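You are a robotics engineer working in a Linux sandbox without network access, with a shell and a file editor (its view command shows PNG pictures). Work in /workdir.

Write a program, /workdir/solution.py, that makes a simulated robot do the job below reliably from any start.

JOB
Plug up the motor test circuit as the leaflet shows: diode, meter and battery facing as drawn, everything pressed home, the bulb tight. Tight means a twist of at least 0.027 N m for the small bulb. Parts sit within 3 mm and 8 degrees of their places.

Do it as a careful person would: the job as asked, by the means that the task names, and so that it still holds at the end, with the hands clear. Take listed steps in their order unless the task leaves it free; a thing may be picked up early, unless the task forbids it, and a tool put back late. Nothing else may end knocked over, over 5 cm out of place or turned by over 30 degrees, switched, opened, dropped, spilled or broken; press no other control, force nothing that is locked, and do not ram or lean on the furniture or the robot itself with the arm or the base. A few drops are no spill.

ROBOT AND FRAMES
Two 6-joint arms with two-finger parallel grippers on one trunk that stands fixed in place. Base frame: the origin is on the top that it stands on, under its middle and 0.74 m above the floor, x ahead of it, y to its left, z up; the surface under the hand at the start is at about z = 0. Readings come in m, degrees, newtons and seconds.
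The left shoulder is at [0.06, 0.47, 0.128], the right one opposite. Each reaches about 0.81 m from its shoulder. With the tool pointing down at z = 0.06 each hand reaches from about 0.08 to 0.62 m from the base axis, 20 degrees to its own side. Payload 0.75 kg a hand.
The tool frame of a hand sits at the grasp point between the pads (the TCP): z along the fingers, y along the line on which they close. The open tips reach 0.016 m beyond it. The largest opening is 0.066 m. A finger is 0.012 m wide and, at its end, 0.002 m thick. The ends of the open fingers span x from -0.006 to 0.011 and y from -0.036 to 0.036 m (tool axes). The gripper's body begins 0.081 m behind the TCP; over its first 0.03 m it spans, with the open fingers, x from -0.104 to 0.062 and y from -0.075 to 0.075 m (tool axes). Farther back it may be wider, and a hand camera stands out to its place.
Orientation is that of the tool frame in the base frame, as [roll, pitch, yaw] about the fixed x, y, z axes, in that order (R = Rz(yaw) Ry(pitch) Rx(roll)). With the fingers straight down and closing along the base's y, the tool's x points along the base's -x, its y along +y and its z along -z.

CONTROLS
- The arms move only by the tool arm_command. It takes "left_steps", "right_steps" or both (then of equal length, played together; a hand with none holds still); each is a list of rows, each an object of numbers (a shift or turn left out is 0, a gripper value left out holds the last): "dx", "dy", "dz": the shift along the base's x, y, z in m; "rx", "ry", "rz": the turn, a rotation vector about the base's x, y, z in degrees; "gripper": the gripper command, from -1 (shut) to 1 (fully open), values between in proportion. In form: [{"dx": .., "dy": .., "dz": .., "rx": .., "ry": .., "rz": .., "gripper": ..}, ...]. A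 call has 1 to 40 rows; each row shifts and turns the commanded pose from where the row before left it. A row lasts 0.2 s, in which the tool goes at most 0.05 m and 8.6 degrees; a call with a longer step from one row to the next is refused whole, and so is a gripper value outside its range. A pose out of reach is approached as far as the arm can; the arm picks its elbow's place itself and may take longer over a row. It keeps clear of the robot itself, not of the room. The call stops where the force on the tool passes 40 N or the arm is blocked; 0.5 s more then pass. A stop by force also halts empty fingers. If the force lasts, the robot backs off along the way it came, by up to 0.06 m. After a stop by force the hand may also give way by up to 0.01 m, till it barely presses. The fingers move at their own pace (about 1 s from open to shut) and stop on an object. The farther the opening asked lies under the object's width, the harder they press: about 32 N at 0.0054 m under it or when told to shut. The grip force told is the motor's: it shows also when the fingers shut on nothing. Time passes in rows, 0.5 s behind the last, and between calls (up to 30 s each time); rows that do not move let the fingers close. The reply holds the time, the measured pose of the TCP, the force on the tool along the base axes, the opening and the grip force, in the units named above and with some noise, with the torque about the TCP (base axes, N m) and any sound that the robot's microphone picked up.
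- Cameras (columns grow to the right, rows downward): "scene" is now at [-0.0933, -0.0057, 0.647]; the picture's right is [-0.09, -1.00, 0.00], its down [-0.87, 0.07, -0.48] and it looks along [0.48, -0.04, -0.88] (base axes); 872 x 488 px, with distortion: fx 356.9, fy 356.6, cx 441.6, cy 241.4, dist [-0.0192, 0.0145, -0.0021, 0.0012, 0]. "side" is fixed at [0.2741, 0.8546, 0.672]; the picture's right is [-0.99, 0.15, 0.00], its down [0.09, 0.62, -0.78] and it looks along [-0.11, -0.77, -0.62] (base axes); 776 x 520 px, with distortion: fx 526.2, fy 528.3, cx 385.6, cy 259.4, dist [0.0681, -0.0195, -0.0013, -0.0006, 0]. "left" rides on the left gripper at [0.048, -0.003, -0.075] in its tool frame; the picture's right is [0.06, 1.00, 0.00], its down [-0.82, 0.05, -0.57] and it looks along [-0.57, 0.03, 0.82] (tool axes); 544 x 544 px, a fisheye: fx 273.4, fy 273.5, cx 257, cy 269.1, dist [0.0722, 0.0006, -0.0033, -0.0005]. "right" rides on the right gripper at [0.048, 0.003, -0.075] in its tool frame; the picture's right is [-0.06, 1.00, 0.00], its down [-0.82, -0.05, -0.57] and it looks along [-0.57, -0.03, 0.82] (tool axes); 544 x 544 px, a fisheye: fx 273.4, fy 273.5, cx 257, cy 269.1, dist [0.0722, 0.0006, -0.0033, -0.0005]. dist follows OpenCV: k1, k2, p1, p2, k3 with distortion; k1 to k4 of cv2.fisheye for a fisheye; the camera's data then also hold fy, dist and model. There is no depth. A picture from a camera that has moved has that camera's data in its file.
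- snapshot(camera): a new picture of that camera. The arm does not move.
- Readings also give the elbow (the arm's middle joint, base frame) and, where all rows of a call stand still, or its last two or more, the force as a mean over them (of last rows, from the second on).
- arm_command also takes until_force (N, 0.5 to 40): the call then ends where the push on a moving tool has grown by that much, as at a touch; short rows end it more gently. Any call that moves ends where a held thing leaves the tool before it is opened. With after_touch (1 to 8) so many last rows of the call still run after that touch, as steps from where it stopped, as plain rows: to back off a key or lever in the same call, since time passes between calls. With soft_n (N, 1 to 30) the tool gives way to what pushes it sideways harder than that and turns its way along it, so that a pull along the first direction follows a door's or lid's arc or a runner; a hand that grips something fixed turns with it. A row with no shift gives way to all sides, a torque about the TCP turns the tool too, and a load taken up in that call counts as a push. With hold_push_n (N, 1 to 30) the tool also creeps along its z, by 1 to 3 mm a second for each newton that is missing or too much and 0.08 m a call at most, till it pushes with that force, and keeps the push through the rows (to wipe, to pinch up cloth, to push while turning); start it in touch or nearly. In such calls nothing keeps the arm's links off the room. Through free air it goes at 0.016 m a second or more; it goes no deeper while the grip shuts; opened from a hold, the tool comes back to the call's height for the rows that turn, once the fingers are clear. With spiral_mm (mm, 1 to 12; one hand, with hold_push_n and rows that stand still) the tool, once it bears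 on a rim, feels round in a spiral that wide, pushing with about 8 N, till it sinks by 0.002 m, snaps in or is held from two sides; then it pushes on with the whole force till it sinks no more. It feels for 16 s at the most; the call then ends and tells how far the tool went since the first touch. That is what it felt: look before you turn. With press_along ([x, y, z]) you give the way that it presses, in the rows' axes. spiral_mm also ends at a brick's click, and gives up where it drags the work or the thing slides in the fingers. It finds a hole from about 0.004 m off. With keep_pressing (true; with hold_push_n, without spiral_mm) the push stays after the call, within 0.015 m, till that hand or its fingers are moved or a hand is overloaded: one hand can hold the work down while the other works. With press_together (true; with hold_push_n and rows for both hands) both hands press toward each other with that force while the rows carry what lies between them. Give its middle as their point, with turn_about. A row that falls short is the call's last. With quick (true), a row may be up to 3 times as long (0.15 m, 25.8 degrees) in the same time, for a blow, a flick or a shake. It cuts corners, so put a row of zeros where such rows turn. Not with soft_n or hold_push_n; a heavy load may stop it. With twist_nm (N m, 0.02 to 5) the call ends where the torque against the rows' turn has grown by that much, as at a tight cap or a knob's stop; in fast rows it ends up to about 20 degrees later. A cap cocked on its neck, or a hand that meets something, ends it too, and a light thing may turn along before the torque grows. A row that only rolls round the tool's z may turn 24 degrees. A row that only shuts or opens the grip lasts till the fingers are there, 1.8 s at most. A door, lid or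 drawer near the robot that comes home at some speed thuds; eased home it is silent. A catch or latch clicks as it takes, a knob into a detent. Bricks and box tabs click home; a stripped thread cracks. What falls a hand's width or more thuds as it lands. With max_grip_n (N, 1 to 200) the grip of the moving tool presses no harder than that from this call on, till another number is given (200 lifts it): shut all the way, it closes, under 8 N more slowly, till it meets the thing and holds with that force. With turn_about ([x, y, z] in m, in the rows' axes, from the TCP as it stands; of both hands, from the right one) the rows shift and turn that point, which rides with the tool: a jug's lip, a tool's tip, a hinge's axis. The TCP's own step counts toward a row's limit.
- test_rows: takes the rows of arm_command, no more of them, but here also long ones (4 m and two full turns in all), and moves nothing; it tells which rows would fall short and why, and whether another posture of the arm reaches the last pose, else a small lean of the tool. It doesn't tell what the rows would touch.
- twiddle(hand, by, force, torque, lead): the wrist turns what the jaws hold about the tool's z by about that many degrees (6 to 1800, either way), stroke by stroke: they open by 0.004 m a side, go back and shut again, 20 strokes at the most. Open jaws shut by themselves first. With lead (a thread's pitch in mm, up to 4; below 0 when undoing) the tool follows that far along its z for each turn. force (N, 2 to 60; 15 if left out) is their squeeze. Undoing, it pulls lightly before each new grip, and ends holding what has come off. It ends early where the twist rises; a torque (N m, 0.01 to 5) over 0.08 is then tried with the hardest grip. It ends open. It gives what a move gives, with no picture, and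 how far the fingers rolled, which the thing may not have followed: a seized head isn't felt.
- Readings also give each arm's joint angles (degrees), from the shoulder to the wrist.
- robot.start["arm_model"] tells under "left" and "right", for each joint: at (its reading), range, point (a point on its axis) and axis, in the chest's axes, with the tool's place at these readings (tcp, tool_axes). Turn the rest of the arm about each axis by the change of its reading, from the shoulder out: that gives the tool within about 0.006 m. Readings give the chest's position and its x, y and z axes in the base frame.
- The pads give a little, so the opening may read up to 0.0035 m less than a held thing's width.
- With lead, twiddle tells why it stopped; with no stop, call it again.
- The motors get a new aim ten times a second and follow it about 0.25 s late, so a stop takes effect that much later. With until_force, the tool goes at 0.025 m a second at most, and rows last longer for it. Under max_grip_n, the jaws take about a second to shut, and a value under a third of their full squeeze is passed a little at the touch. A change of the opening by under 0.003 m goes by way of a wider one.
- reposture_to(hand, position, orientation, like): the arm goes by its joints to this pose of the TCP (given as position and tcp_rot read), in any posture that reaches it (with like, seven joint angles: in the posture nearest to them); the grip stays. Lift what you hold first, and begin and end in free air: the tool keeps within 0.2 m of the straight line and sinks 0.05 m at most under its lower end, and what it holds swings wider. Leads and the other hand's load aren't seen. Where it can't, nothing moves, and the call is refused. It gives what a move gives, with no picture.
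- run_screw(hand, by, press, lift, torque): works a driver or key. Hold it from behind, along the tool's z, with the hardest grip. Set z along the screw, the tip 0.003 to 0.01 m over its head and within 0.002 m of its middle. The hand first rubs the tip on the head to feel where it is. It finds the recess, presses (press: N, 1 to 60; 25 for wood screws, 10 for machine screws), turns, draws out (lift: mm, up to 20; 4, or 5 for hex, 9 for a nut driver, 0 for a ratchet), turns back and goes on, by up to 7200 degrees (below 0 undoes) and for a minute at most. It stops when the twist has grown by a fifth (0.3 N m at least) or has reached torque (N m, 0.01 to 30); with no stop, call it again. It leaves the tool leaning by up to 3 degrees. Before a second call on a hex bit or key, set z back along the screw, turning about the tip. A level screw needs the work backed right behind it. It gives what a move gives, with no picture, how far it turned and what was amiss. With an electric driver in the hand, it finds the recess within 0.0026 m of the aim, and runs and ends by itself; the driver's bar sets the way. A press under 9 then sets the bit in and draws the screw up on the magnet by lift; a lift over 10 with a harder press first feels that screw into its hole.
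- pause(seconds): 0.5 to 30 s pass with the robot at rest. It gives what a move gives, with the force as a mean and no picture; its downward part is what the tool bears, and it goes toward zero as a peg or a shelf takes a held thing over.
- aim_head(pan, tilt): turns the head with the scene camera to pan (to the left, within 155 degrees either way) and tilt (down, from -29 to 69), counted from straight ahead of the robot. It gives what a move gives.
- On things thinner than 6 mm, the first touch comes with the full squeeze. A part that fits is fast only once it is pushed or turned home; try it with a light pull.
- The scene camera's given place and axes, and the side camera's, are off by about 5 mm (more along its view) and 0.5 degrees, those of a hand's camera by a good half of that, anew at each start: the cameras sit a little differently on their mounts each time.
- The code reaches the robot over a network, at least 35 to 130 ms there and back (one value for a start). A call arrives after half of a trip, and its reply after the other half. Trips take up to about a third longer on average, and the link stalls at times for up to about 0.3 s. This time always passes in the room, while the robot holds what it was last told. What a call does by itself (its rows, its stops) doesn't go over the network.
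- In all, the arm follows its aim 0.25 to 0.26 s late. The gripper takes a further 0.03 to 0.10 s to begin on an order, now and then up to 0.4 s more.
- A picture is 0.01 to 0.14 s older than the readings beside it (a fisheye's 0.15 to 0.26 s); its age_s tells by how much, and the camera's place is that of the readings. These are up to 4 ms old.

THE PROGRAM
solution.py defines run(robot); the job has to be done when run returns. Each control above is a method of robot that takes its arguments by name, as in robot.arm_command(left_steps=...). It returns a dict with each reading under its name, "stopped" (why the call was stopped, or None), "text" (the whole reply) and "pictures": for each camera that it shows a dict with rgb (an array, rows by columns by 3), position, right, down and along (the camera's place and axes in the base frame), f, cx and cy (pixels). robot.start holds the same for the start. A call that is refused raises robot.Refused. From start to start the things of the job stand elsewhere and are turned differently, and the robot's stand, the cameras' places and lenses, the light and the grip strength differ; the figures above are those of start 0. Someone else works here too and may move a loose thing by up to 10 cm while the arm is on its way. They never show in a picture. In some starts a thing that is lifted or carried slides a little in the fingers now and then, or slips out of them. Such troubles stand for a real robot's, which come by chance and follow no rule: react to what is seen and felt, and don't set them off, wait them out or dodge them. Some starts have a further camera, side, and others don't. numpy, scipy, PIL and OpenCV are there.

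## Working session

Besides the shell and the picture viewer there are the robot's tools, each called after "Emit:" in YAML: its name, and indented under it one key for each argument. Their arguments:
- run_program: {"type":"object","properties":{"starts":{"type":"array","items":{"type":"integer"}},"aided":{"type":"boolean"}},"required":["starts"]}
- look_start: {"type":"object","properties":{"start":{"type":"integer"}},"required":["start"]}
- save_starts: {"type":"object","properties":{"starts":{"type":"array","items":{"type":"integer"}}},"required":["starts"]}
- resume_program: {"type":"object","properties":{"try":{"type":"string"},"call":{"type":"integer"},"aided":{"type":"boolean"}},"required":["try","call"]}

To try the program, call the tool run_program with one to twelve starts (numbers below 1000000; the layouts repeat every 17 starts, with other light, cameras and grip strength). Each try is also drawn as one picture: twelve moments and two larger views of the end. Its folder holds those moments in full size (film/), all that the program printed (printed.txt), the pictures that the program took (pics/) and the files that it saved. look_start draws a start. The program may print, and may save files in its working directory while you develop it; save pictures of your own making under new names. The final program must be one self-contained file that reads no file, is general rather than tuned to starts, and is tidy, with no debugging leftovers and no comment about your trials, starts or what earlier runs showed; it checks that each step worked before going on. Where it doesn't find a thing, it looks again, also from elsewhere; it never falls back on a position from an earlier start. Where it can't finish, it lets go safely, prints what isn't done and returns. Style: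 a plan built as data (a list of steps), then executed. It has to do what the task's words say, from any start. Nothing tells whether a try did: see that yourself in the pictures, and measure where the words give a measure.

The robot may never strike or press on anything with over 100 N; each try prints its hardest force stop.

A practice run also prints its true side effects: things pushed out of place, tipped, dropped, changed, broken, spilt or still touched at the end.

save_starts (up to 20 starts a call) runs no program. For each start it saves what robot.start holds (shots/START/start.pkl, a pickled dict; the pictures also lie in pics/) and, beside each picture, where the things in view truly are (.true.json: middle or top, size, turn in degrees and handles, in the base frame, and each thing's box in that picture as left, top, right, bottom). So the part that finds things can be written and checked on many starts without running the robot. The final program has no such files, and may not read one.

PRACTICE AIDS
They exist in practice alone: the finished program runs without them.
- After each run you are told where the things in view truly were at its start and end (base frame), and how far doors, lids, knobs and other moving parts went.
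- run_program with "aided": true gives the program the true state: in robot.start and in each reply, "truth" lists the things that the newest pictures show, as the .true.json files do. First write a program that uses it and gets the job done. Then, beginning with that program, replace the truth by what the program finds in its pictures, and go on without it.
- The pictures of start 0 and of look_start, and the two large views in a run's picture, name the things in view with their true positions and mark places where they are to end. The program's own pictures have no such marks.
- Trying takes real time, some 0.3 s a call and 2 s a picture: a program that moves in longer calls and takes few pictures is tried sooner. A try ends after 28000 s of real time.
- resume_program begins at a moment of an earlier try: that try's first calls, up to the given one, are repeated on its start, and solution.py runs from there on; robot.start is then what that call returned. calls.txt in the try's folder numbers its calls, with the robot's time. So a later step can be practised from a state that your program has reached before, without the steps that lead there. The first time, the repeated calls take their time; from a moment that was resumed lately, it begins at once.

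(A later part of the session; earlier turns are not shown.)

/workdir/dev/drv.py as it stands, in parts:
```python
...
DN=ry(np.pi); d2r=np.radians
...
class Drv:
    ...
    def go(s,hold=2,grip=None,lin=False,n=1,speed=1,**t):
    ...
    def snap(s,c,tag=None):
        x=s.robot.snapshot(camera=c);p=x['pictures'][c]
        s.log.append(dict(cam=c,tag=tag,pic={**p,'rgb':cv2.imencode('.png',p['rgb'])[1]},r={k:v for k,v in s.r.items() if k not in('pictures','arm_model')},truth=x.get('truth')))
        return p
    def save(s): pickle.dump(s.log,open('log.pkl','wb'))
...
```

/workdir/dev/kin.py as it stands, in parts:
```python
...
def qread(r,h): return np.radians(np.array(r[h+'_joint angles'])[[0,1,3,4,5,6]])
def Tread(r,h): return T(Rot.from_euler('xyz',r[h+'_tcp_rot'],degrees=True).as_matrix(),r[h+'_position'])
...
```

View /workdir/v/leaf.png

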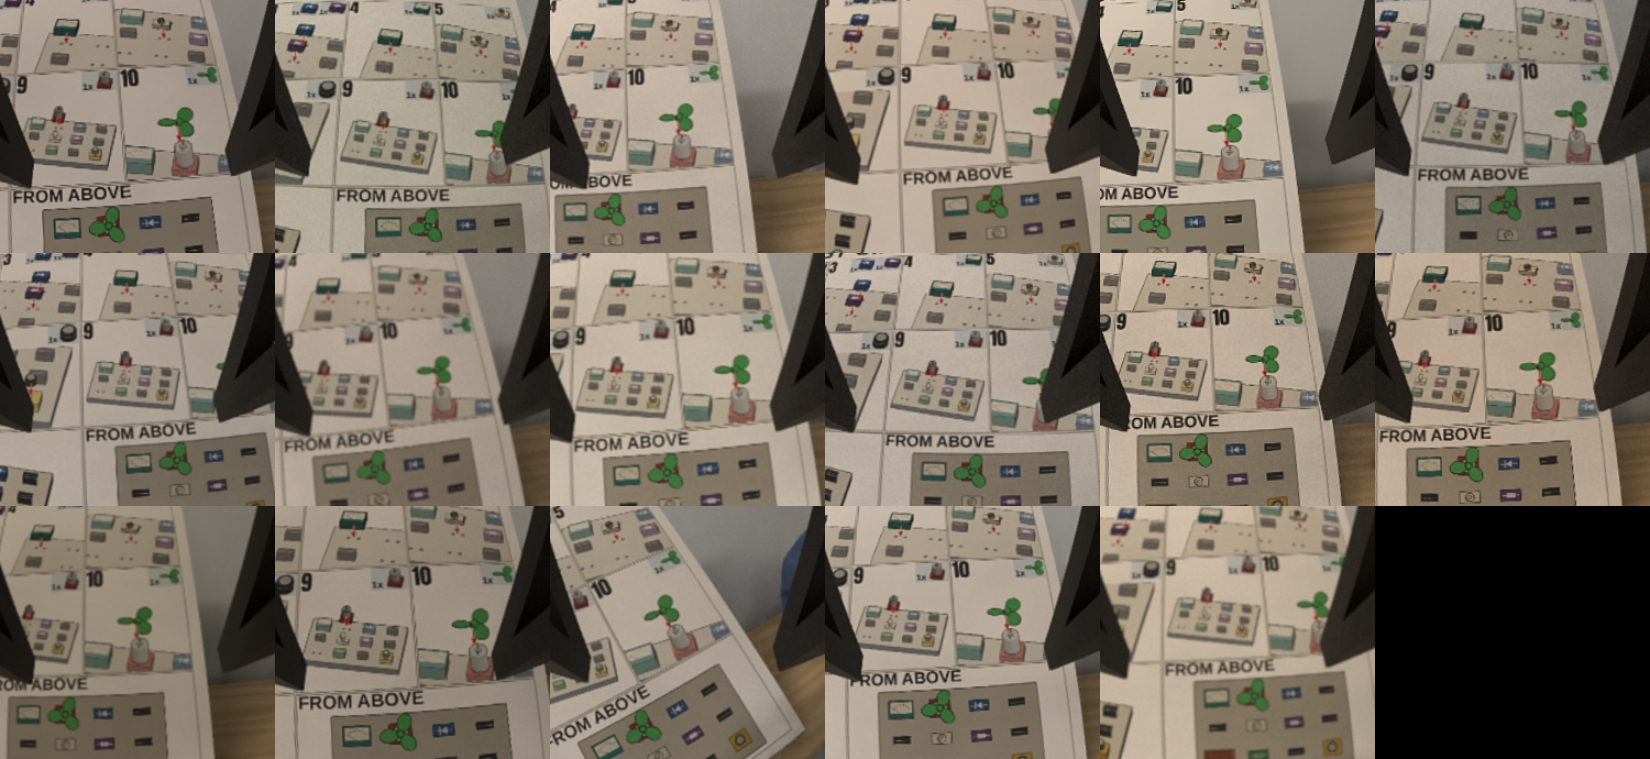

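View /workdir/v/p_current_meter.png

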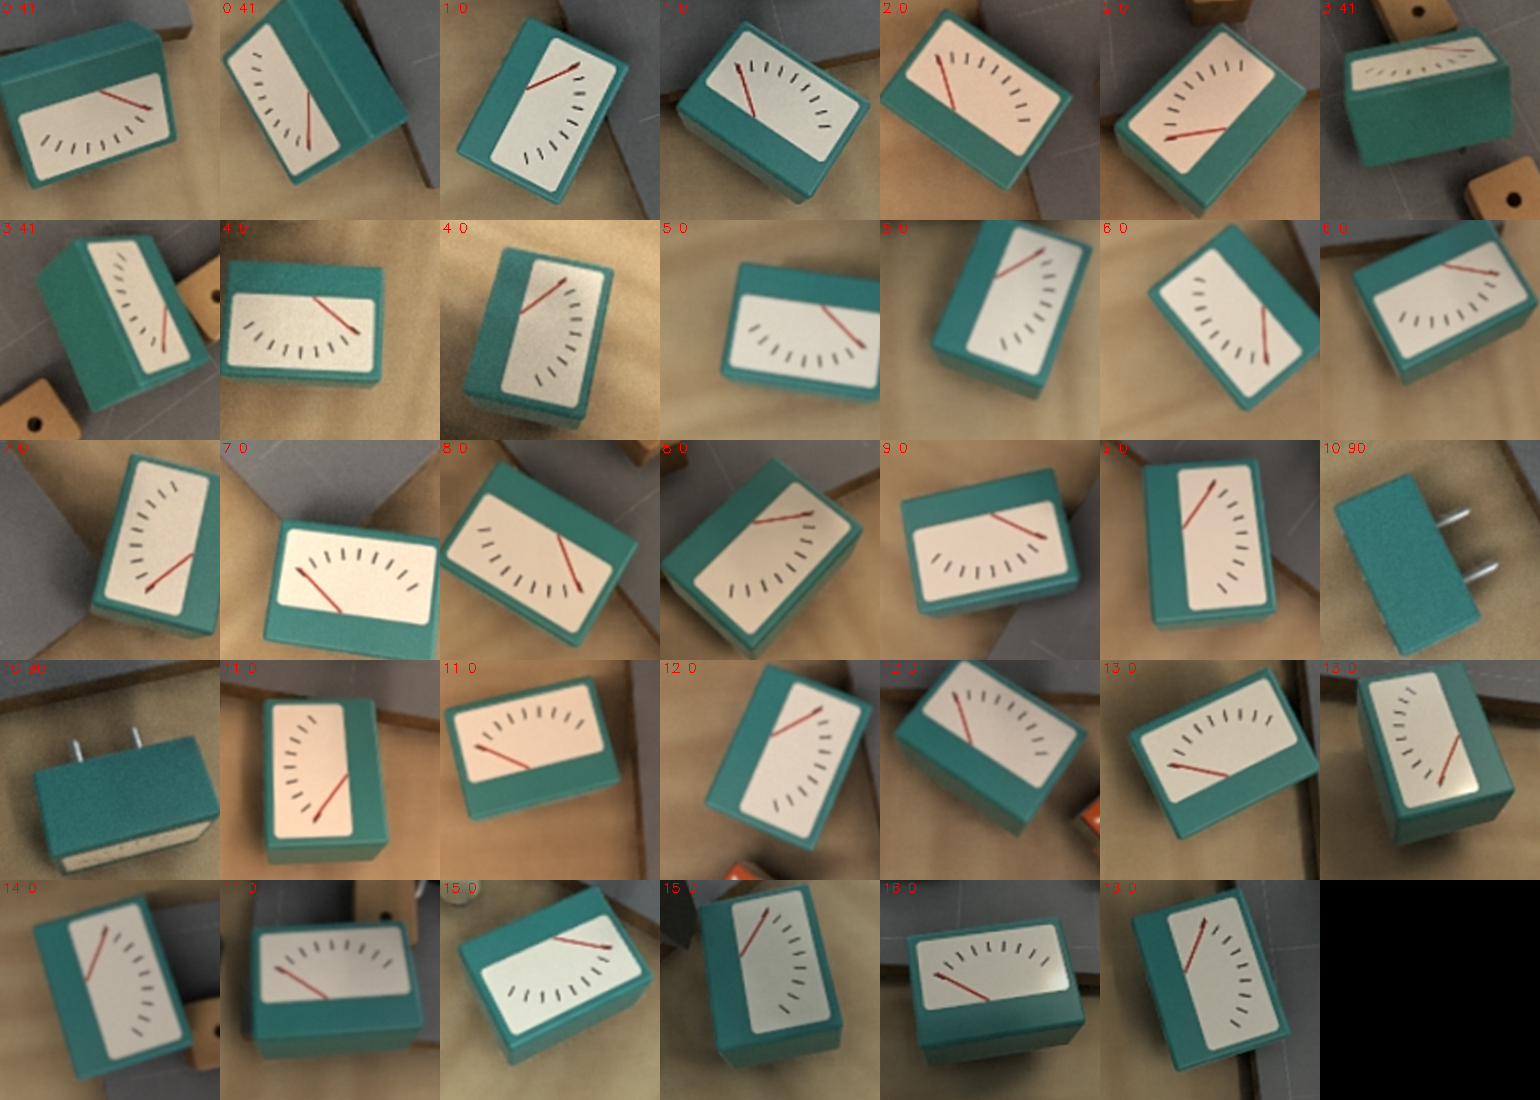

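View /workdir/v/p_link_plug.png

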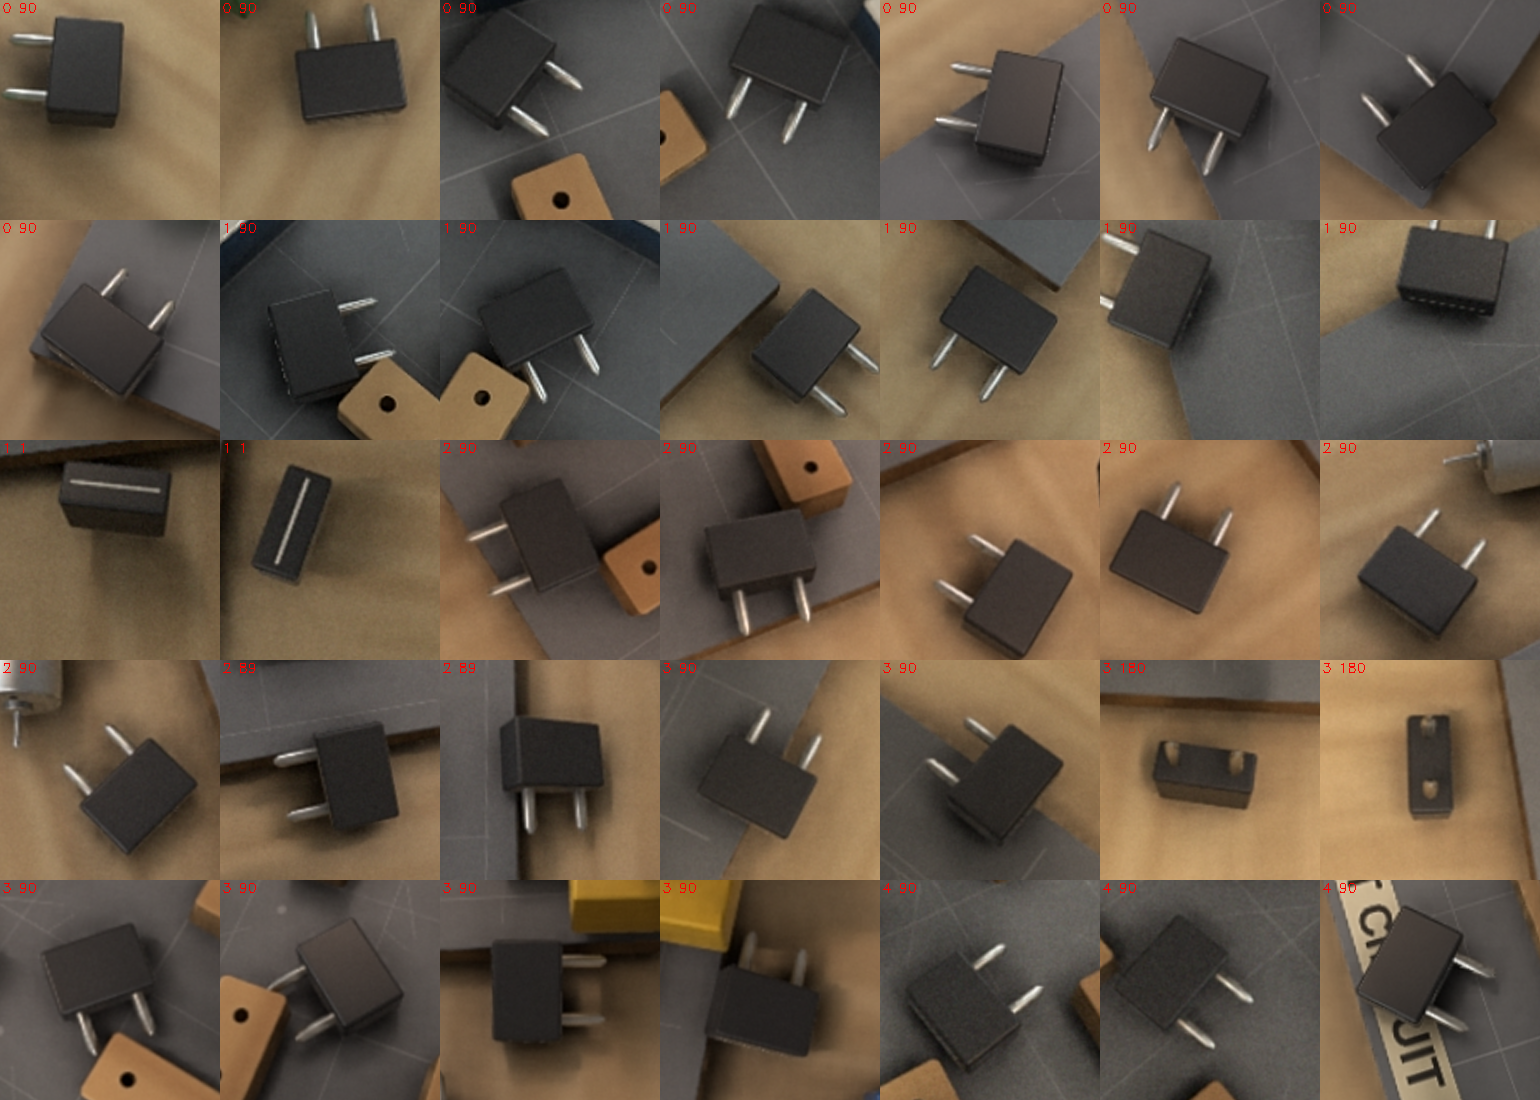

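```bash
cd /workdir; ls runs/004_start0 runs/005_start0; head -c 9000 runs/005_start0/printed.txt
```

```text
runs/004_start0:
calls.txt
film
film.png
log.pkl
pics
printed.txt
solution.py

runs/005_start0:
calls.txt
film
film.png
log.pkl
pics
printed.txt
solution.py
wall 1798027600.6072624
1.9 left cmd [0.25 0.3  0.25] err [-0.4 -0.8  4.2] [0.2 0.5 0.1] F [7.5, -8.4, 6.3] 0.066 0.1 None []
1.9 right cmd [ 0.35 -0.1   0.12] err [-2.1 -4.1  2.7] [-0.2  0.  -0.1] F [-9.1, -11.9, -2.3] 0.066 0.1 None []
     q [51.86 22.96 78.26 -0.13 78.93 51.98] q-qc [-0.05 -0.9   0.91 -0.13  0.15  0.07] read-ik [-0.1 -0.1  0.1  0.  -0.  -0.1]
3.5 right cmd [ 0.35 -0.1   0.12] err [-2.1 -3.2  2.6] [-0.  -0.2 -0.1] F [-6.3, -8.6, -0.1] 0.066 0.1 None []
     q [51.94 22.91 78.36 -0.16 78.6  52.07] q-qc [ 0.03 -0.95  1.01 -0.16 -0.18  0.16] read-ik [-0.   0.1 -0.1  0.1  0.1 -0.1]
5.1 right cmd [ 0.35 -0.1   0.12] err [-2.  -2.9  2.6] [-0.  -0.2 -0.1] F [-6.3, -7.8, 0.6] 0.066 0.2 None []
     q [51.95 22.97 78.26 -0.16 78.64 52.08] q-qc [ 0.04 -0.89  0.92 -0.16 -0.14  0.17] read-ik [ 0.   0.   0.   0.1  0.1 -0.1]
6.6 right cmd [ 0.35 -0.1   0.12] err [-2.1 -2.6  2.6] [-0.  -0.2 -0.1] F [-4.9, -7.3, 0.4] 0.066 0.0 None []
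     q [51.98 23.01 78.21 -0.16 78.66 52.12] q-qc [ 0.07 -0.86  0.86 -0.16 -0.12  0.21] read-ik [ 0.  -0.  -0.   0.1  0.  -0.1]
7.5 right cmd [ 0.35 -0.1   0.09] err [-0.4 -0.4  7.8] [ 0.5 -0.6 -0.1] F [2.0, 1.3, 5.2] 0.066 0.2 None []
     q [51.99 24.26 81.07 -0.17 73.9  52.13] q-qc [ 0.08 -1.04  0.15 -0.17  0.13  0.22] read-ik [ 0.   0.   0.   0.1 -0.  -0.1]
8.4 right cmd [ 0.35  -0.1    0.092] err [-0.6 -0.6  4.4] [ 0.5 -0.6 -0.1] F [2.8, 2.2, 4.5] 0.066 0.0 None []
     q [51.99 24.28 81.32 -0.17 73.64 52.14] q-qc [ 0.08 -0.91  0.61 -0.17 -0.46  0.23] read-ik [ 0.   0.  -0.   0.1  0.1 -0.1]
9.3 right cmd [ 0.35  -0.1    0.097] err [-1.6 -2.  -0.6] [ 0.1 -0.3  0. ] F [-3.0, -3.0, -1.6] 0.066 0.1 None []
     q [51.99 24.29 81.31 -0.18 74.14 52.04] q-qc [ 0.08 -0.64  1.15 -0.18 -0.78  0.13] read-ik [ 0.   0.  -0.   0.1  0.1 -0. ]
10.1 right cmd [ 0.35  -0.1    0.107] err [-2.7 -3.7 -6.9] [-0.6  0.3  0. ] F [-6.1, -8.6, -5.5] 0.066 0.1 None []
     q [51.95 24.32 80.52 -0.14 75.81 51.98] q-qc [ 0.04 -0.11  1.53 -0.14 -0.77  0.07] read-ik [ 0.1 -0.  -0.   0.  -0.   0. ]
11.0 right cmd [ 0.35  -0.1    0.117] err [-2.6 -3.1 -9.8] [-0.9  0.5 -0.1] F [-4.6, -6.8, -6.1] 0.066 0.0 None []
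     q [52.   24.33 79.12 -0.16 77.57 52.13] q-qc [ 0.08  0.34  1.38 -0.16 -0.7   0.22] read-ik [ 0.  -0.   0.1 -0.  -0.1 -0.1]
11.9 right cmd [ 0.35  -0.1    0.127] err [ -2.1  -2.8 -11.6] [-1.1  0.6 -0.1] F [-3.6, -4.0, -6.3] 0.066 0.0 None []
     q [51.99 24.22 77.69 -0.21 79.33 52.12] q-qc [ 0.08  0.62  1.28 -0.21 -0.66  0.21] read-ik [ 0.   0.1 -0.1  0.   0.1 -0.1]
12.7 right cmd [ 0.35  -0.1    0.117] err [-0.5 -0.5 -3.7] [-0.5  0.1  0. ] F [7.8, 8.4, 2.9] 0.066 0.0 None []
     q [52.02 24.32 77.93 -0.23 78.21 52.07] q-qc [ 0.11  0.33  0.19 -0.23 -0.07  0.16] read-ik [-0.  -0.   0.1  0.  -0.  -0.1]
13.6 right cmd [ 0.35  -0.1    0.107] err [-0.8 -1.1 -0.4] [-0.2 -0.1 -0. ] F [5.1, 6.8, 3.9] 0.066 0.0 None []
     q [51.99 24.25 79.36 -0.21 76.49 52.04] q-qc [ 0.08 -0.18  0.37 -0.21 -0.09  0.13] read-ik [ 0.   0.1  0.   0.   0.  -0. ]
14.5 right cmd [ 0.35  -0.1    0.097] err [-0.8 -1.   2.9] [ 0.2 -0.4  0. ] F [3.2, 4.7, 4.5] 0.066 0.2 None []
     q [51.99 24.26 80.67 -0.2  74.67 52.05] q-qc [ 0.08 -0.67  0.51 -0.2  -0.25  0.13] read-ik [ 0.  0.  0. -0.  0. -0.]
15.3 right cmd [ 0.352 -0.1    0.097] err [-2.6 -1.1  2.6] [ 0.2 -0.4 -0.1] F [-6.5, -6.3, -0.6] 0.066 0.0 None []
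     q [51.97 24.28 80.69 -0.2  74.63 52.12] q-qc [ 0.25 -0.89  0.92 -0.2  -0.44  0.4 ] read-ik [ 0.   0.   0.  -0.  -0.  -0.1]
16.2 right cmd [ 0.354 -0.1    0.097] err [-2.8 -2.3  1.4] [ 0.1 -0.3 -0.2] F [-10.8, -13.5, -3.4] 0.066 0.1 None []
     q [51.7  24.47 80.62 -0.18 74.65 51.94] q-qc [ 0.17 -0.94  1.25 -0.18 -0.57  0.41] read-ik [ 0.  -0.1  0.1 -0.  -0.  -0. ]
17.1 right cmd [ 0.352 -0.1    0.097] err [-0.7 -2.2  1.5] [ 0.1 -0.4 -0.2] F [-3.6, -4.2, 1.0] 0.066 0.1 None []
     q [51.73 24.45 80.63 -0.26 74.59 52.  ] q-qc [ 0.01 -0.72  0.87 -0.26 -0.47  0.28] read-ik [-0.   0.   0.1  0.1  0.  -0.1]
17.9 right cmd [ 0.35  -0.1    0.097] err [ 0.7 -1.8  1.4] [ 0.1 -0.3 -0.1] F [2.2, 1.2, 2.9] 0.066 0.0 None []
     q [51.78 24.49 80.59 -0.18 74.66 51.93] q-qc [-0.13 -0.44  0.44 -0.18 -0.26  0.02] read-ik [ 0.   0.   0.1 -0.  -0.1 -0. ]
18.8 right cmd [ 0.348 -0.1    0.097] err [ 1.2 -0.8  1.2] [ 0.1 -0.3 -0.1] F [4.8, 5.0, 4.0] 0.066 0.1 None []
     q [52.   24.47 80.66 -0.18 74.61 52.15] q-qc [-0.1  -0.22  0.12 -0.18 -0.16  0.05] read-ik [-0.   0.   0.  -0.  -0.  -0.1]
19.7 right cmd [ 0.348 -0.098  0.097] err [-0.1 -2.   0.9] [ 0.1 -0.3 -0.1] F [-1.1, -2.8, 1.7] 0.066 0.1 None []
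     q [52.19 24.45 80.74 -0.18 74.54 52.34] q-qc [-0.06 -0.54  0.7  -0.18 -0.42  0.08] read-ik [ 0.   0.  -0.  -0.   0.1 -0. ]
20.5 right cmd [ 0.348 -0.096  0.097] err [-1.  -3.2  0.8] [ 0.1 -0.3 -0.1] F [-8.3, -10.4, -1.2] 0.066 0.1 None []
     q [52.34 24.47 80.73 -0.18 74.53 52.48] q-qc [-0.07 -0.83  1.19 -0.18 -0.62  0.08] read-ik [-0.   0.  -0.  -0.   0.1 -0.1]
21.4 right cmd [ 0.348 -0.098  0.097] err [-1.  -1.   0.8] [ 0.1 -0.3 -0.1] F [-2.0, -3.6, 0.6] 0.066 0.1 None []
     q [52.35 24.5  80.68 -0.18 74.55 52.5 ] q-qc [ 0.1  -0.49  0.64 -0.18 -0.41  0.25] read-ik [ 0.  -0.   0.  -0.   0.  -0.1]
22.3 right cmd [ 0.348 -0.1    0.097] err [-1.7  0.1 -0.8] [-0.1 -0.2 -0.1] F [4.7, 7.4, 4.3] 0.066 0.0 None []
     q [52.37 24.52 80.98 -0.23 74.46 52.53] q-qc [ 0.27 -0.17  0.44 -0.23 -0.31  0.43] read-ik [ 0.  -0.   0.   0.   0.  -0.1]
23.1 right cmd [ 0.348 -0.102  0.097] err [-1.7  0.7 -2. ] [-0.2 -0.1 -0.1] F [5.9, 9.2, 4.0] 0.066 0.0 None []
     q [52.26 24.46 81.3  -0.21 74.33 52.41] q-qc [ 0.3   0.08  0.27 -0.21 -0.25  0.46] read-ik [ 0.   0.  -0.1  0.   0.1 -0. ]
24.0 right cmd [ 0.348 -0.102  0.092] err [-1.1  0.2  0.6] [-0.1 -0.2 -0.2] F [5.2, 7.6, 3.1] 0.066 0.1 None []
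     q [52.17 24.5  81.73 -0.23 73.74 52.43] q-qc [ 0.22 -0.16  0.14 -0.23 -0.02  0.48] read-ik [ 0.   0.  -0.   0.  -0.  -0.1]
26.7 right cmd [ 0.348 -0.102  0.092] err [-1.4 -0.1 -0.1] [-0.1 -0.2 -0.2] F [3.4, 5.0, 3.2] 0.066 0.1 None []
     q [52.17 24.45 81.93 -0.23 73.57 52.44] q-qc [ 0.22 -0.2   0.35 -0.23 -0.19  0.49] read-ik [-0.1  0.  -0.1  0.   0.1 -0.1]
29.3 right cmd [ 0.348 -0.102  0.092] err [-1.4 -0.4 -0.5] [-0.2 -0.1 -0.2] F [2.7, 4.5, 2.2] 0.066 0.0 None []
     q [52.14 24.52 81.9  -0.21 73.67 52.4 ] q-qc [ 0.19 -0.13  0.31 -0.21 -0.08  0.45] read-ik [-0.  -0.   0.   0.  -0.1 -0.1]
31.9 right cmd [ 0.348 -0.102  0.092] err [-1.1 -0.9 -0.8] [-0.2 -0.1 -0.2] F [2.7, 2.7, 2.0] 0.066 0.2 None []
     q [52.08 24.5  82.   -0.21 73.6  52.34] q-qc [ 0.12 -0.16  0.41 -0.21 -0.16  0.38] read-ik [ 0. -0.  0.  0. -0. -0.]
33.2 right cmd [ 0.3437 -0.057   0.1029] err [-0.7 -3.8  0.8] [-0.1 -0.7  0.2] F [-12.7, -17.9, -3.3] 0.066 0.1 None []
     q [54.73 35.9  60.63  1.5  90.57 72.05] q-qc [ 0.08 -1.21  1.92 -0.66 -1.06 -0.04] read-ik [-0.   0.   0.1  0.1 -0.1 -0.1]
37.1 right cmd [ 0.3529 -0.0844  0.1655] err [ -2.2  -1.4 -14.5] [-1.4  2.9  0.2] F [-2.8, -1.9, -7.6] 0.066 0.1 None []
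     q [ 42.77  17.32  85.81  27.2   67.85 -67.43] q-qc [-0.35  1.94 -0.22  0.84  1.58 -0.04] read-ik [ 0.   0.1 -0.  -0.1  0.   0. ]
39.4 right cmd [ 0.353  -0.0476  0.1604] err [-1.  -0.9  1.4] [0.5 0.7 0. ] F [-14.0, -20.0, -6.0] 0.066 0.0 None []
     q [ 53.7   50.65  23.13   4.66 119.25  -5.84] q-qc [-0.27 -0.81  1.34  0.87 -0.5  -0.11] read-ik [-0.  -0.   0.1 -0.1 -0.  -0.1]
41.0 right cmd [ 0.2924 -0.0971  0.1453] err [ 1.3  0.3 -9.5] [-1.3  1.8 -0.2] F [10.0, 13.7, 1.3] 0.066 0.1 None []
     q [ 55.98  13.41  90.49   4.62  70.01 -17.33] q-qc [-0.5   1.9  -0.98  0.85  1.23 -0.38] read-ik [ 0.   0.1 -0.1 -0.   0.1  0. ]
42.9 right cmd [ 0.3486 -0.095   0.1482] err [-3.4 -0.3  2.9] [0.4 0.3 0.5] F [-12.4, -15.6, -5.2] 0.066 0.1 None []
     q [52.64 28.23 64.54  0.19 93.88 13.76] q-qc [ 0.11 -0.65  0.51  0.45  0.02 -0.42] read-ik [-0.   0.1 -0.   0.   0.   0. ]
46.0 right cmd [ 0.311  -0.0786  0.1623] err [-1.5 -0.1  2.7] [-0.3  1.6 -0.1] F [-14.4, -15.1, -6.0] 0.066 0.0 None []
     q [ 48.66  30.67  61.14  21.29 101.47 -69.43] q-qc [-0.24  0.74 -1.34  1.08  1.88  0.49] read-ik [ 0.   0.   0.1 -0.1 -0.1 -0.1]
47.6 right cmd [ 0.3394 -0.0638  0.1274] err [-6.3 -2.7  8.4] [ 6.5  4.9 -0.4] F [-10.9, -18.8, -5.0] 0.066 0.0 None ['right hand out of reach, approached as far as the arm can: row 5 (row 5: joint 5 at its end (1 is at the shoulder); short by 0.009 m and 7.0 degrees)']
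     q [ 56.95  53.47  25.29  -3.14 125.94 -59.06] q-qc [-2.03 -8.77 14.07  8.96 -8.06  1.8 ] read-ik [ 0.1  0.   0.  -0.1 -0.  -0.1]
49.5 right cmd [ 0.3633 -0.1087  0.1168] err [-7.  -3.8 -4.8] [5.5 5.  1.5] F [13.3, 12.6, 0.1] 0.066 0.0 None []
     q [ 40.07  24.79  81.04  24.98  78.93 -78.91] q-qc [-2.7  -0.36  3.35  7.41 -0.51 -6.61] read-ik [ 0.   0.   0.1 -0.1 -0.   0. ]
53.6 right cmd [ 0.325  -0.1096  0.1161] err [-7.9 -6.3  9.7] [-2.2 -6.7  3.5] F [-6.1, -13.9, -2.4] 0.066 0.1 None []
     q [ 63.83  16.59  90.31 -22.85  73.94  79.28] q-qc [ 3.54 -3.29  4.61 -7.39 -1.77  2.79] read-ik [ 0.1 
```

```bash
cd /workdir; cat > solution.py <<'EOF'
import sys; sys.path.insert(0,'/workdir/dev')
from drv import *
def frame(z,y):
    z=np.array(z,float);z/=np.linalg.norm(z);y=np.array(y,float);y-=z*(y@z);y/=np.linalg.norm(y);return np.array([np.cross(y,z),y,z]).T
def run(robot):
    b=Drv(robot);b.verbose=False;L=[]
    b.go(left=T(DN,[.27,.5,.3]),right=T(rz(d2r(90))@DN,[.33,-.08,.2]))
    b.go(right=T(rz(d2r(90))@DN,[.33,-.08,.10]),hold=0)
    h='right';q=ik(h,b.cmd[h])
    def step(dq):
        q[:]+=dq;b.go(right=fk(h,q),hold=0);r=b.r
        L.append(dict(t=r['time'],qc=q.copy(),q=qread(r,h),M=Tread(r,h),F=r[h+'_force'],W=r[h+'_wrist_torque']))
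    for i in range(14):step(0)
    for j in range(6):
        e=np.eye(6)[j]*d2r([.12,.3,.3,.4,.4,.4][j])
        for s,n in((-1,8),(0,4),(1,16),(0,4),(-1,8)):
            for i in range(n):step(s*e)
    pickle.dump(L,open('sys.pkl','wb'))
    b.verbose=True
    b.go(right=T(DN,[.3,-.25,.25]))
    H=np.array([.3,0,.16])
    for name,RA,RB in(('V',frame([0,-1,-1],[-1,0,0]),frame([0,1,-1],[0,1,1])),('face',frame([0,-1,0],[-1,0,0]),frame([0,1,0],[0,0,1]))):
        print(name,np.degrees(ik('left',T(RA,H))),np.degrees(ik('right',T(RB,H))),RA[:,0],RB[:,0])
        if name=='face':H=np.array([.33,0,.25])
        b.go(left=T(RA,H-RA[:,2]*.08),right=T(RB,H-RB[:,2]*.08),grip=1)
        b.go(left=T(RA,H),lin=True,grip=0.0)
        b.go(right=T(RB,H-RB[:,2]*.04),lin=True,grip=0.0)
        for d in(.02,.01,0):
            b.go(right=T(RB,H-RB[:,2]*d),lin=True)
        for c in('scene','left','right'):b.snap(c)
        b.go(left=T(RA,H-RA[:,2]*.1),right=T(RB,H-RB[:,2]*.1),lin=True)
    b.save()
EOF
```

```text
(no output)
```

Emit:
run_program:
  starts: [0,3,7]
  aided: true

```text
start 0: the program ran to its end; ended at 231 s after 277 calls; force stops 0; side effects: none; picture: runs/008_start0/film.png
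truly, at the start (base frame, m): link plug middle [0.12, 0.292, 0.007], turned -149.0 degrees; current meter middle [0.223, 0.389, 0.015], turned 9.0 degrees; bulb holder middle [0.441, 0.416, 0.01], turned -153.0 degrees; link plug middle [0.426, 0.18, 0.019], turned -147.0 degrees; fuse plug middle [0.164, 0.273, 0.018], turned 84.0 degrees; battery plug middle [0.379, 0.271, 0.029], turned -12.0 degrees; diode plug middle [0.465, -0.458, 0.018], turned 93.0 degrees; link plug middle [0.189, -0.125, 0.019], turned 131.0 degrees; resistor plug middle [0.152, -0.266, 0.01], turned -154.0 degrees; motor plug middle [0.394, -0.251, 0.028], turned 22.0 degrees; link plug middle [0.205, -0.353, 0.019], turned -14.0 degrees; speed control middle [0.512, -0.376, 0.015], turned -127.0 degrees; small bulb middle [0.219, -0.01, 0.026], turned -97.0 degrees; control knob middle [0.131, 0.142, 0.008], turned -17.0 degrees; test propeller middle [0.224, -0.27, 0.027], turned -90.0 degrees; motor test board middle [0.34, 0.0, 0.024], turned -90.0 degrees
truly, at the end (base frame, m): link plug middle [0.12, 0.292, 0.007], turned -149.0 degrees; current meter middle [0.223, 0.389, 0.015], turned 9.0 degrees; bulb holder middle [0.441, 0.416, 0.01], turned -153.0 degrees; link plug middle [0.426, 0.18, 0.019], turned -147.0 degrees; fuse plug middle [0.164, 0.273, 0.018], turned 84.0 degrees; battery plug middle [0.379, 0.271, 0.029], turned -12.0 degrees; diode plug middle [0.465, -0.458, 0.018], turned 93.0 degrees; link plug middle [0.189, -0.125, 0.019], turned 131.0 degrees; resistor plug middle [0.152, -0.266, 0.01], turned -154.0 degrees; motor plug middle [0.394, -0.251, 0.028], turned 22.0 degrees; link plug middle [0.205, -0.353, 0.019], turned -14.0 degrees; speed control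 middle [0.512, -0.376, 0.015], turned -127.0 degrees; small bulb middle [0.219, -0.01, 0.026], turned -97.0 degrees; control knob middle [0.131, 0.142, 0.008], turned -17.0 degrees; test propeller middle [0.224, -0.27, 0.027], turned -90.0 degrees; motor test board middle [0.34, 0.0, 0.024], turned -90.0 degrees
-0.7071  0.7071] [-1.  0.  0.]
212.2 left at [0.2991 0.0617 0.2216] err [-0.9  5.1  5. ] [ 1.4 -0.5  0.4] F [-3.5, 6.4, 0.6] [0.21, 0.08, -0.25] 0.066 0.0 
212.2 right at [ 0.3003 -0.0589  0.2212] err [ 0.3 -2.3  4.6] [-0.  -0.6 -0.8] F [-0.4, -2.2, 3.8] [-0.12, 0.1, 0.16] 0.066 0.0 
213.6 left at [0.2972 0.0057 0.1628] err [-2.8  5.7  2.8] [ 1.7 -0.1  0.7] F [-7.1, 11.5, -1.7] [0.19, 0.15, -0.18] 0.033 0.2 
214.8 right at [ 0.2993 -0.0329  0.1895] err [-0.7 -4.6  1.2] [-0.6  0.1 -0.8] F [-7.4, -11.4, -1.8] [-0.19, 0.2, 0.24] 0.033 0.1 
216.0 right at [ 0.2985 -0.0191  0.1748] err [-1.5 -5.   0.7] [-0.6  0.1 -0.8] F [-7.0, -11.5, -0.7] [-0.22, 0.21, 0.23] 0.033 0.0 
217.2 right at [ 0.2991 -0.012   0.1671] err [-0.9 -4.9  0. ] [-0.7  0.2 -0.9] F [-7.7, -11.2, -0.5] [-0.2, 0.16, 0.22] 0.033 0.0 
218.4 right at [ 0.2985 -0.0051  0.1588] err [-1.5 -5.1 -1.2] [-0.6  0.2 -0.8] F [-6.5, -11.0, -0.1] [-0.21, 0.17, 0.21] 0.033 0.0 
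220.3 left at [0.3015 0.0697 0.226 ] err [ 1.5 -1.  -4.7] [2.1 0.4 0.6] F [9.0, -12.3, 1.0] [-0.17, -0.17, 0.15] 0.033 0.1 
220.3 right at [ 0.2996 -0.0676  0.2223] err [-0.4  3.1 -8.4] [-0.8  0.5 -0.3] F [8.3, 12.3, 0.2] [0.19, -0.16, -0.18] 0.033 0.1 
face [ 48.377   21.227  117.677  130.3021  60.5694  30.0862] [ 48.377   21.227  117.677  130.3021  60.5694 -59.9138] [0. 0. 1.] [-1.  0.  0.]
222.8 left at [0.3282 0.0818 0.2585] err [-1.8  1.8  8.5] [ 0.9 -0.1  1. ] F [-0.4, -1.9, 5.0] [0.23, -0.03, 0.14] 0.066 0.1 
222.8 right at [ 0.3281 -0.08    0.2561] err [-1.9  0.   6.1] [ 0.3 -0.1 -0.9] F [0.6, 2.5, 6.6] [-0.31, -0.04, -0.21] 0.066 0.0 
224.3 left at [0.3283 0.0045 0.2501] err [-1.7  4.5  0.1] [1.5 0.4 0.8] F [-8.0, 9.9, -0.7] [-0.06, -0.13, -0.25] 0.033 0.2 
225.4 right at [ 0.3276 -0.0421  0.248 ] err [-2.4 -2.1 -2. ] [ 0.   0.8 -0.7] F [-8.4, -9.2, 1.1] [0.14, -0.01, 0.27] 0.033 0.1 
226.6 right at [ 0.3307 -0.0246  0.2494] err [ 0.7 -4.6 -0.6] [ 0.   0.6 -1.1] F [-9.3, -15.4, -0.6] [0.25, -0.12, 0.33] 0.033 0.1 
227.8 right at [ 0.339  -0.0202  0.2494] err [  9.  -10.2  -0.6] [ 0.1  0.6 -2.1] F [-7.3, -24.5, -0.9] [0.42, -0.09, 0.48] 0.033 0.0 
229.0 right at [ 0.3471 -0.016   0.2498] err [ 17.1 -16.   -0.2] [ 0.1  0.6 -3.2] F [-8.7, -36.3, -0.7] [0.56, -0.16, 0.59] 0.033 0.0 
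230.9 left at [0.3328 0.0983 0.2423] err [ 2.8 -1.7 -7.7] [1.9 1.3 1. ] F [11.3, -9.1, -3.6] [0.15, 0.01, 0.28] 0.033 0.2 
230.9 right at [ 0.3338 -0.097   0.2422] err [ 3.8  3.  -7.8] [-0.5  1.4 -0.8] F [10.2, 8.8, -5.1] [-0.17, 0.02, -0.3] 0.033 0.1

start 3: the program ran to its end; ended at 220 s after 277 calls; force stops 0; side effects: none; picture: runs/008_start3/film.png
truly, at the start (base frame, m): link plug middle [0.182, 0.171, 0.019], turned 179.0 degrees; current meter middle [0.302, 0.274, 0.027], turned -11.0 degrees; bulb holder middle [0.279, 0.185, 0.022], turned 158.0 degrees; link plug middle [0.42, 0.399, 0.018], turned 175.0 degrees; fuse plug middle [0.154, 0.291, 0.018], turned -73.0 degrees; battery plug middle [0.396, 0.216, 0.027], turned -83.0 degrees; diode plug middle [0.392, -0.43, 0.01], turned -171.0 degrees; link plug middle [0.311, -0.29, 0.019], turned -39.0 degrees; resistor plug middle [0.151, -0.242, 0.01], turned -132.0 degrees; motor plug middle [0.254, -0.358, 0.026], turned 180.0 degrees; link plug middle [0.435, -0.386, 0.013], turned -93.0 degrees; speed control middle [0.461, -0.359, 0.035], turned 178.0 degrees; small bulb middle [0.198, 0.347, 0.026], turned -101.0 degrees; control knob middle [0.249, 0.389, 0.011], turned 5.0 degrees; test propeller middle [0.224, -0.27, 0.027], turned -90.0 degrees; motor test board middle [0.34, 0.0, 0.024], turned -90.0 degrees
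truly, at the end (base frame, m): link plug middle [0.182, 0.171, 0.019], turned 179.0 degrees; current meter middle [0.302, 0.274, 0.027], turned -11.0 degrees; bulb holder middle [0.279, 0.185, 0.022], turned 158.0 degrees; link plug middle [0.42, 0.399, 0.018], turned 175.0 degrees; fuse plug middle [0.154, 0.291, 0.018], turned -73.0 degrees; battery plug middle [0.396, 0.216, 0.027], turned -83.0 degrees; diode plug middle [0.392, -0.43, 0.01], turned -171.0 degrees; link plug middle [0.311, -0.29, 0.019], turned -39.0 degrees; resistor plug middle [0.151, -0.242, 0.01], turned -132.0 degrees; motor plug middle [0.254, -0.358, 0.026], turned 180.0 degrees; link plug middle [0.435, -0.386, 0.013], turned -93.0 degrees; speed control middle [0.461, -0.359, 0.035], turned 178.0 degrees; small bulb middle [0.198, 0.347, 0.026], turned -101.0 degrees; control knob middle [0.249, 0.389, 0.011], turned 5.0 degrees; test propeller middle [0.224, -0.27, 0.027], turned -90.0 degrees; motor test board middle [0.34, 0.0, 0.024], turned -90.0 degrees
     -0.7071  0.7071] [-1.  0.  0.]
201.8 left at [0.2975 0.061  0.2172] err [-2.5  4.4  0.6] [ 1.8 -0.1  0.3] F [-5.5, 9.1, -0.8] [0.26, 0.12, -0.25] 0.0661 0.0 
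201.8 right at [ 0.3006 -0.0588  0.2244] err [ 0.6 -2.2  7.8] [ 0.7 -0.4 -0.7] F [1.3, 1.1, 5.4] [-0.22, 0.1, 0.18] 0.0661 0.1 
203.2 left at [0.2989 0.0057 0.16  ] err [-1.1  5.7  0. ] [1.9 0.1 0.3] F [-6.5, 10.0, -0.1] [0.24, 0.18, -0.27] 0.0331 0.0 
204.3 right at [ 0.2978 -0.0334  0.189 ] err [-2.2 -5.1  0.7] [ 0.1  0.3 -0.8] F [-6.5, -10.1, -2.1] [-0.23, 0.11, 0.2] 0.0331 0.0 
205.4 right at [ 0.2975 -0.0194  0.1746] err [-2.5 -5.3  0.5] [ 0.1  0.2 -0.7] F [-6.9, -11.2, -1.3] [-0.17, 0.09, 0.24] 0.0331 0.1 
206.6 right at [ 0.2976 -0.0132  0.1678] err [-2.4 -6.1  0.7] [ 0.1  0.2 -0.7] F [-7.3, -10.1, -1.3] [-0.22, 0.12, 0.2] 0.0331 0.1 
207.7 right at [ 0.2975 -0.0059  0.1613] err [-2.5 -5.9  1.3] [ 0.1  0.2 -0.7] F [-7.0, -10.9, -0.1] [-0.24, 0.12, 0.21] 0.0331 0.1 
209.5 left at [0.301  0.0684 0.2228] err [ 1.  -2.3 -7.9] [2.1 0.4 0.4] F [7.6, -10.5, 0.3] [-0.27, -0.14, 0.18] 0.0331 0.0 
209.5 right at [ 0.3018 -0.0696  0.224 ] err [ 1.8  1.1 -6.7] [-0.2  0.7 -0.5] F [9.8, 10.7, 0.5] [0.21, -0.11, -0.17] 0.0331 0.0 
face [ 48.377   21.227  117.677  130.3021  60.5694  30.0862] [ 48.377   21.227  117.677  130.3021  60.5694 -59.9138] [0. 0. 1.] [-1.  0.  0.]
212.0 left at [0.3288 0.0802 0.2543] err [-1.2  0.2  4.3] [1.5 0.1 0.7] F [0.2, -1.5, 5.3] [0.28, -0.04, 0.25] 0.0661 0.1 
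212.0 right at [ 0.3291 -0.0813  0.2576] err [-0.9 -1.3  7.6] [ 0.8 -0.  -0.5] F [-0.9, 1.3, 4.3] [-0.25, -0.02, -0.15] 0.0661 0.1 
213.4 left at [0.3288 0.0029 0.2504] err [-1.2  2.9  0.4] [1.5 0.3 0.8] F [-4.3, 6.4, 1.4] [-0.13, -0.01, -0.28] 0.0331 0.0 
214.5 right at [ 0.3278 -0.0445  0.2526] err [-2.2 -4.5  2.6] [ 0.4  0.8 -0.9] F [-8.8, -8.8, 0.2] [0.07, -0.04, 0.25] 0.0331 0.1 
215.6 right at [ 0.3278 -0.0241  0.2531] err [-2.2 -4.1  3.1] [ 0.4  0.7 -0.9] F [-8.3, -9.4, 0.6] [0.12, -0.09, 0.27] 0.0331 0.1 
216.8 right at [ 0.3282 -0.0137  0.252 ] err [-1.8 -3.7  2. ] [ 0.4  0.8 -0.9] F [-8.2, -9.7, 0.4] [0.09, -0.03, 0.3] 0.0331 0.1 
217.9 right at [ 0.3276 -0.0033  0.2518] err [-2.4 -3.3  1.8] [ 0.4  0.7 -0.9] F [-7.9, -9.2, 0.3] [0.1, -0.06, 0.28] 0.0331 0.1 
219.7 left at [0.3321 0.0975 0.2406] err [ 2.1 -2.5 -9.4] [2.  1.1 1. ] F [9.6, -7.5, -3.7] [0.16, 0.0, 0.34] 0.0331 0.1 
219.7 right at [ 0.3328 -0.0978  0.2454] err [ 2.8  2.2 -4.6] [ 0.   1.5 -1. ] F [10.8, 8.6, -3.2] [-0.13, 0.06, -0.31] 0.0331 0.0

start 7: the program ran to its end; ended at 245 s after 277 calls; force stops 0; side effects: none; picture: runs/008_start7/film.png
truly, at the start (base frame, m): link plug middle [0.422, 0.275, 0.019], turned 115.0 degrees; current meter middle [0.164, 0.369, 0.019], turned -142.0 degrees; bulb holder middle [0.476, 0.294, 0.022], turned -16.0 degrees; link plug middle [0.19, 0.03, 0.019], turned 128.0 degrees; fuse plug middle [0.326, 0.283, 0.022], turned 54.0 degrees; battery plug middle [0.254, 0.235, 0.029], turned 79.0 degrees; diode plug middle [0.202, -0.15, 0.022], turned -9.0 degrees; link plug middle [0.368, -0.324, 0.032], turned 30.0 degrees; resistor plug middle [0.084, -0.218, 0.01], turned 107.0 degrees; motor plug middle [0.534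, -0.267, 0.016], turned -54.0 degrees; link plug middle [0.139, -0.326, 0.018], turned -31.0 degrees; speed control middle [0.353, -0.374, 0.023], turned 10.0 degrees; small bulb middle [0.252, 0.401, 0.007], turned 4.0 degrees; control knob middle [0.126, 0.273, 0.008], turned -88.0 degrees; test propeller middle [0.224, -0.27, 0.027], turned -90.0 degrees; motor test board middle [0.34, 0.0, 0.024], turned -90.0 degrees
truly, at the end (base frame, m): link plug middle [0.422, 0.275, 0.019], turned 115.0 degrees; current meter middle [0.164, 0.369, 0.019], turned -142.0 degrees; bulb holder middle [0.476, 0.294, 0.022], turned -16.0 degrees; link plug middle [0.19, 0.03, 0.019], turned 128.0 degrees; fuse plug middle [0.326, 0.283, 0.022], turned 54.0 degrees; battery plug middle [0.254, 0.235, 0.029], turned 79.0 degrees; diode plug middle [0.202, -0.15, 0.022], turned -9.0 degrees; link plug middle [0.368, -0.324, 0.032], turned 30.0 degrees; resistor plug middle [0.084, -0.218, 0.01], turned 107.0 degrees; motor plug middle [0.534, -0.267, 0.016], turned -54.0 degrees; link plug middle [0.139, -0.326, 0.018], turned -31.0 degrees; speed control middle [0.353, -0.374, 0.023], turned 10.0 degrees; small bulb middle [0.252, 0.401, 0.007], turned 4.0 degrees; control knob middle [0.126, 0.273, 0.008], turned -88.0 degrees; test propeller middle [0.224, -0.27, 0.027], turned -90.0 degrees; motor test board middle [0.34, 0.0, 0.024], turned -90.0 degrees
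-0.7071  0.7071] [-1.  0.  0.]
225.2 left at [0.2982 0.0625 0.2157] err [-1.8  5.9 -0.9] [ 1.9 -0.1  0.2] F [-7.1, 10.0, -3.6] [0.21, 0.11, -0.22] 0.0661 0.1 
225.2 right at [ 0.2986 -0.0601  0.2243] err [-1.4 -3.5  7.7] [ 0.7 -0.4 -0.6] F [1.7, 0.9, 7.3] [-0.27, 0.13, 0.23] 0.0661 0.1 
226.6 left at [0.2993 0.0072 0.1591] err [-0.7  7.2 -0.9] [1.8 0.  0.5] F [-8.0, 11.0, -1.4] [0.23, 0.15, -0.2] 0.0331 0.1 
227.9 right at [ 0.2966 -0.0331  0.1895] err [-3.4 -4.8  1.2] [ 0.   0.5 -0.6] F [-7.9, -11.0, -1.8] [-0.28, 0.14, 0.23] 0.0331 0.1 
229.1 right at [ 0.296  -0.0195  0.1743] err [-4.  -5.4  0.2] [ 0.1  0.5 -0.6] F [-5.9, -9.6, -0.3] [-0.21, 0.15, 0.23] 0.0331 0.1 
230.3 right at [ 0.2959 -0.0132  0.1664] err [-4.1 -6.1 -0.7] [ 0.   0.5 -0.6] F [-7.7, -11.7, -0.7] [-0.22, 0.16, 0.24] 0.0331 0.2 
231.6 right at [ 0.2963 -0.0057  0.159 ] err [-3.7 -5.7 -1. ] [ 0.   0.5 -0.5] F [-8.0, -11.7, -0.5] [-0.19, 0.15, 0.24] 0.0331 0.1 
233.7 left at [0.3024 0.0674 0.2243] err [ 2.4 -3.3 -6.4] [2.  0.4 0.4] F [8.8, -12.6, 1.0] [-0.21, -0.16, 0.18] 0.0331 0.1 
233.7 right at [ 0.3007 -0.0711  0.2221] err [ 0.7 -0.4 -8.6] [-0.3  0.9 -0.5] F [9.2, 11.4, 2.2] [0.23, -0.11, -0.19] 0.0331 0.1 
face [ 48.377   21.227  117.677  130.3021  60.5694  30.0862] [ 48.377   21.227  117.677  130.3021  60.5694 -59.9138] [0. 0. 1.] [-1.  0.  0.]
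236.3 left at [0.3297 0.0791 0.255 ] err [-0.3 -0.9  5. ] [1.1 0.  0.8] F [0.8, -1.3, 4.7] [0.29, -0.05, 0.15] 0.0661 0.1 
236.3 right at [ 0.3285 -0.082   0.2576] err [-1.5 -2.   7.6] [ 0.5  0.1 -0.6] F [1.8, 2.4, 6.2] [-0.3, 0.01, -0.22] 0.0661 0.0 
237.7 left at [0.3289 0.0015 0.2501] err [-1.1  1.5  0.1] [1.6 0.4 0.6] F [-7.5, 10.3, 0.3] [-0.1, -0.04, -0.28] 0.0331 0.0 
238.9 right at [ 0.3257 -0.0453  0.2509] err [-4.3 -5.3  0.9] [ 0.1  1.1 -0.4] F [-8.5, -10.2, 0.9] [0.15, -0.05, 0.32] 0.0331 0.0 
240.2 right at [ 0.3261 -0.0247  0.2512] err [-3.9 -4.7  1.2] [ 0.1  1.  -0.4] F [-7.9, -9.5, 0.7] [0.16, -0.07, 0.31] 0.0331 0.1 
241.4 right at [ 0.3261 -0.0145  0.2507] err [-3.9 -4.5  0.7] [ 0.1  1.1 -0.4] F [-8.4, -10.2, 0.2] [0.11, -0.01, 0.32] 0.0331 0.0 
242.6 right at [ 0.3264 -0.0044  0.2509] err [-3.6 -4.4  0.9] [ 0.1  0.9 -0.4] F [-7.7, -10.8, -0.6] [0.11, -0.02, 0.3] 0.0331 0.1 
244.8 left at [0.3325 0.0965 0.2429] err [ 2.5 -3.5 -7.1] [1.9 1.2 0.9] F [9.8, -9.3, -3.2] [0.14, 0.04, 0.34] 0.0331 0.0 
244.8 right at [ 0.3339 -0.0965  0.2431] err [ 3.9  3.5 -6.9] [-0.4  1.8 -0.7] F [11.1, 9.0, -3.1] [-0.25, 0.06, -0.32] 0.0331 0.1
```

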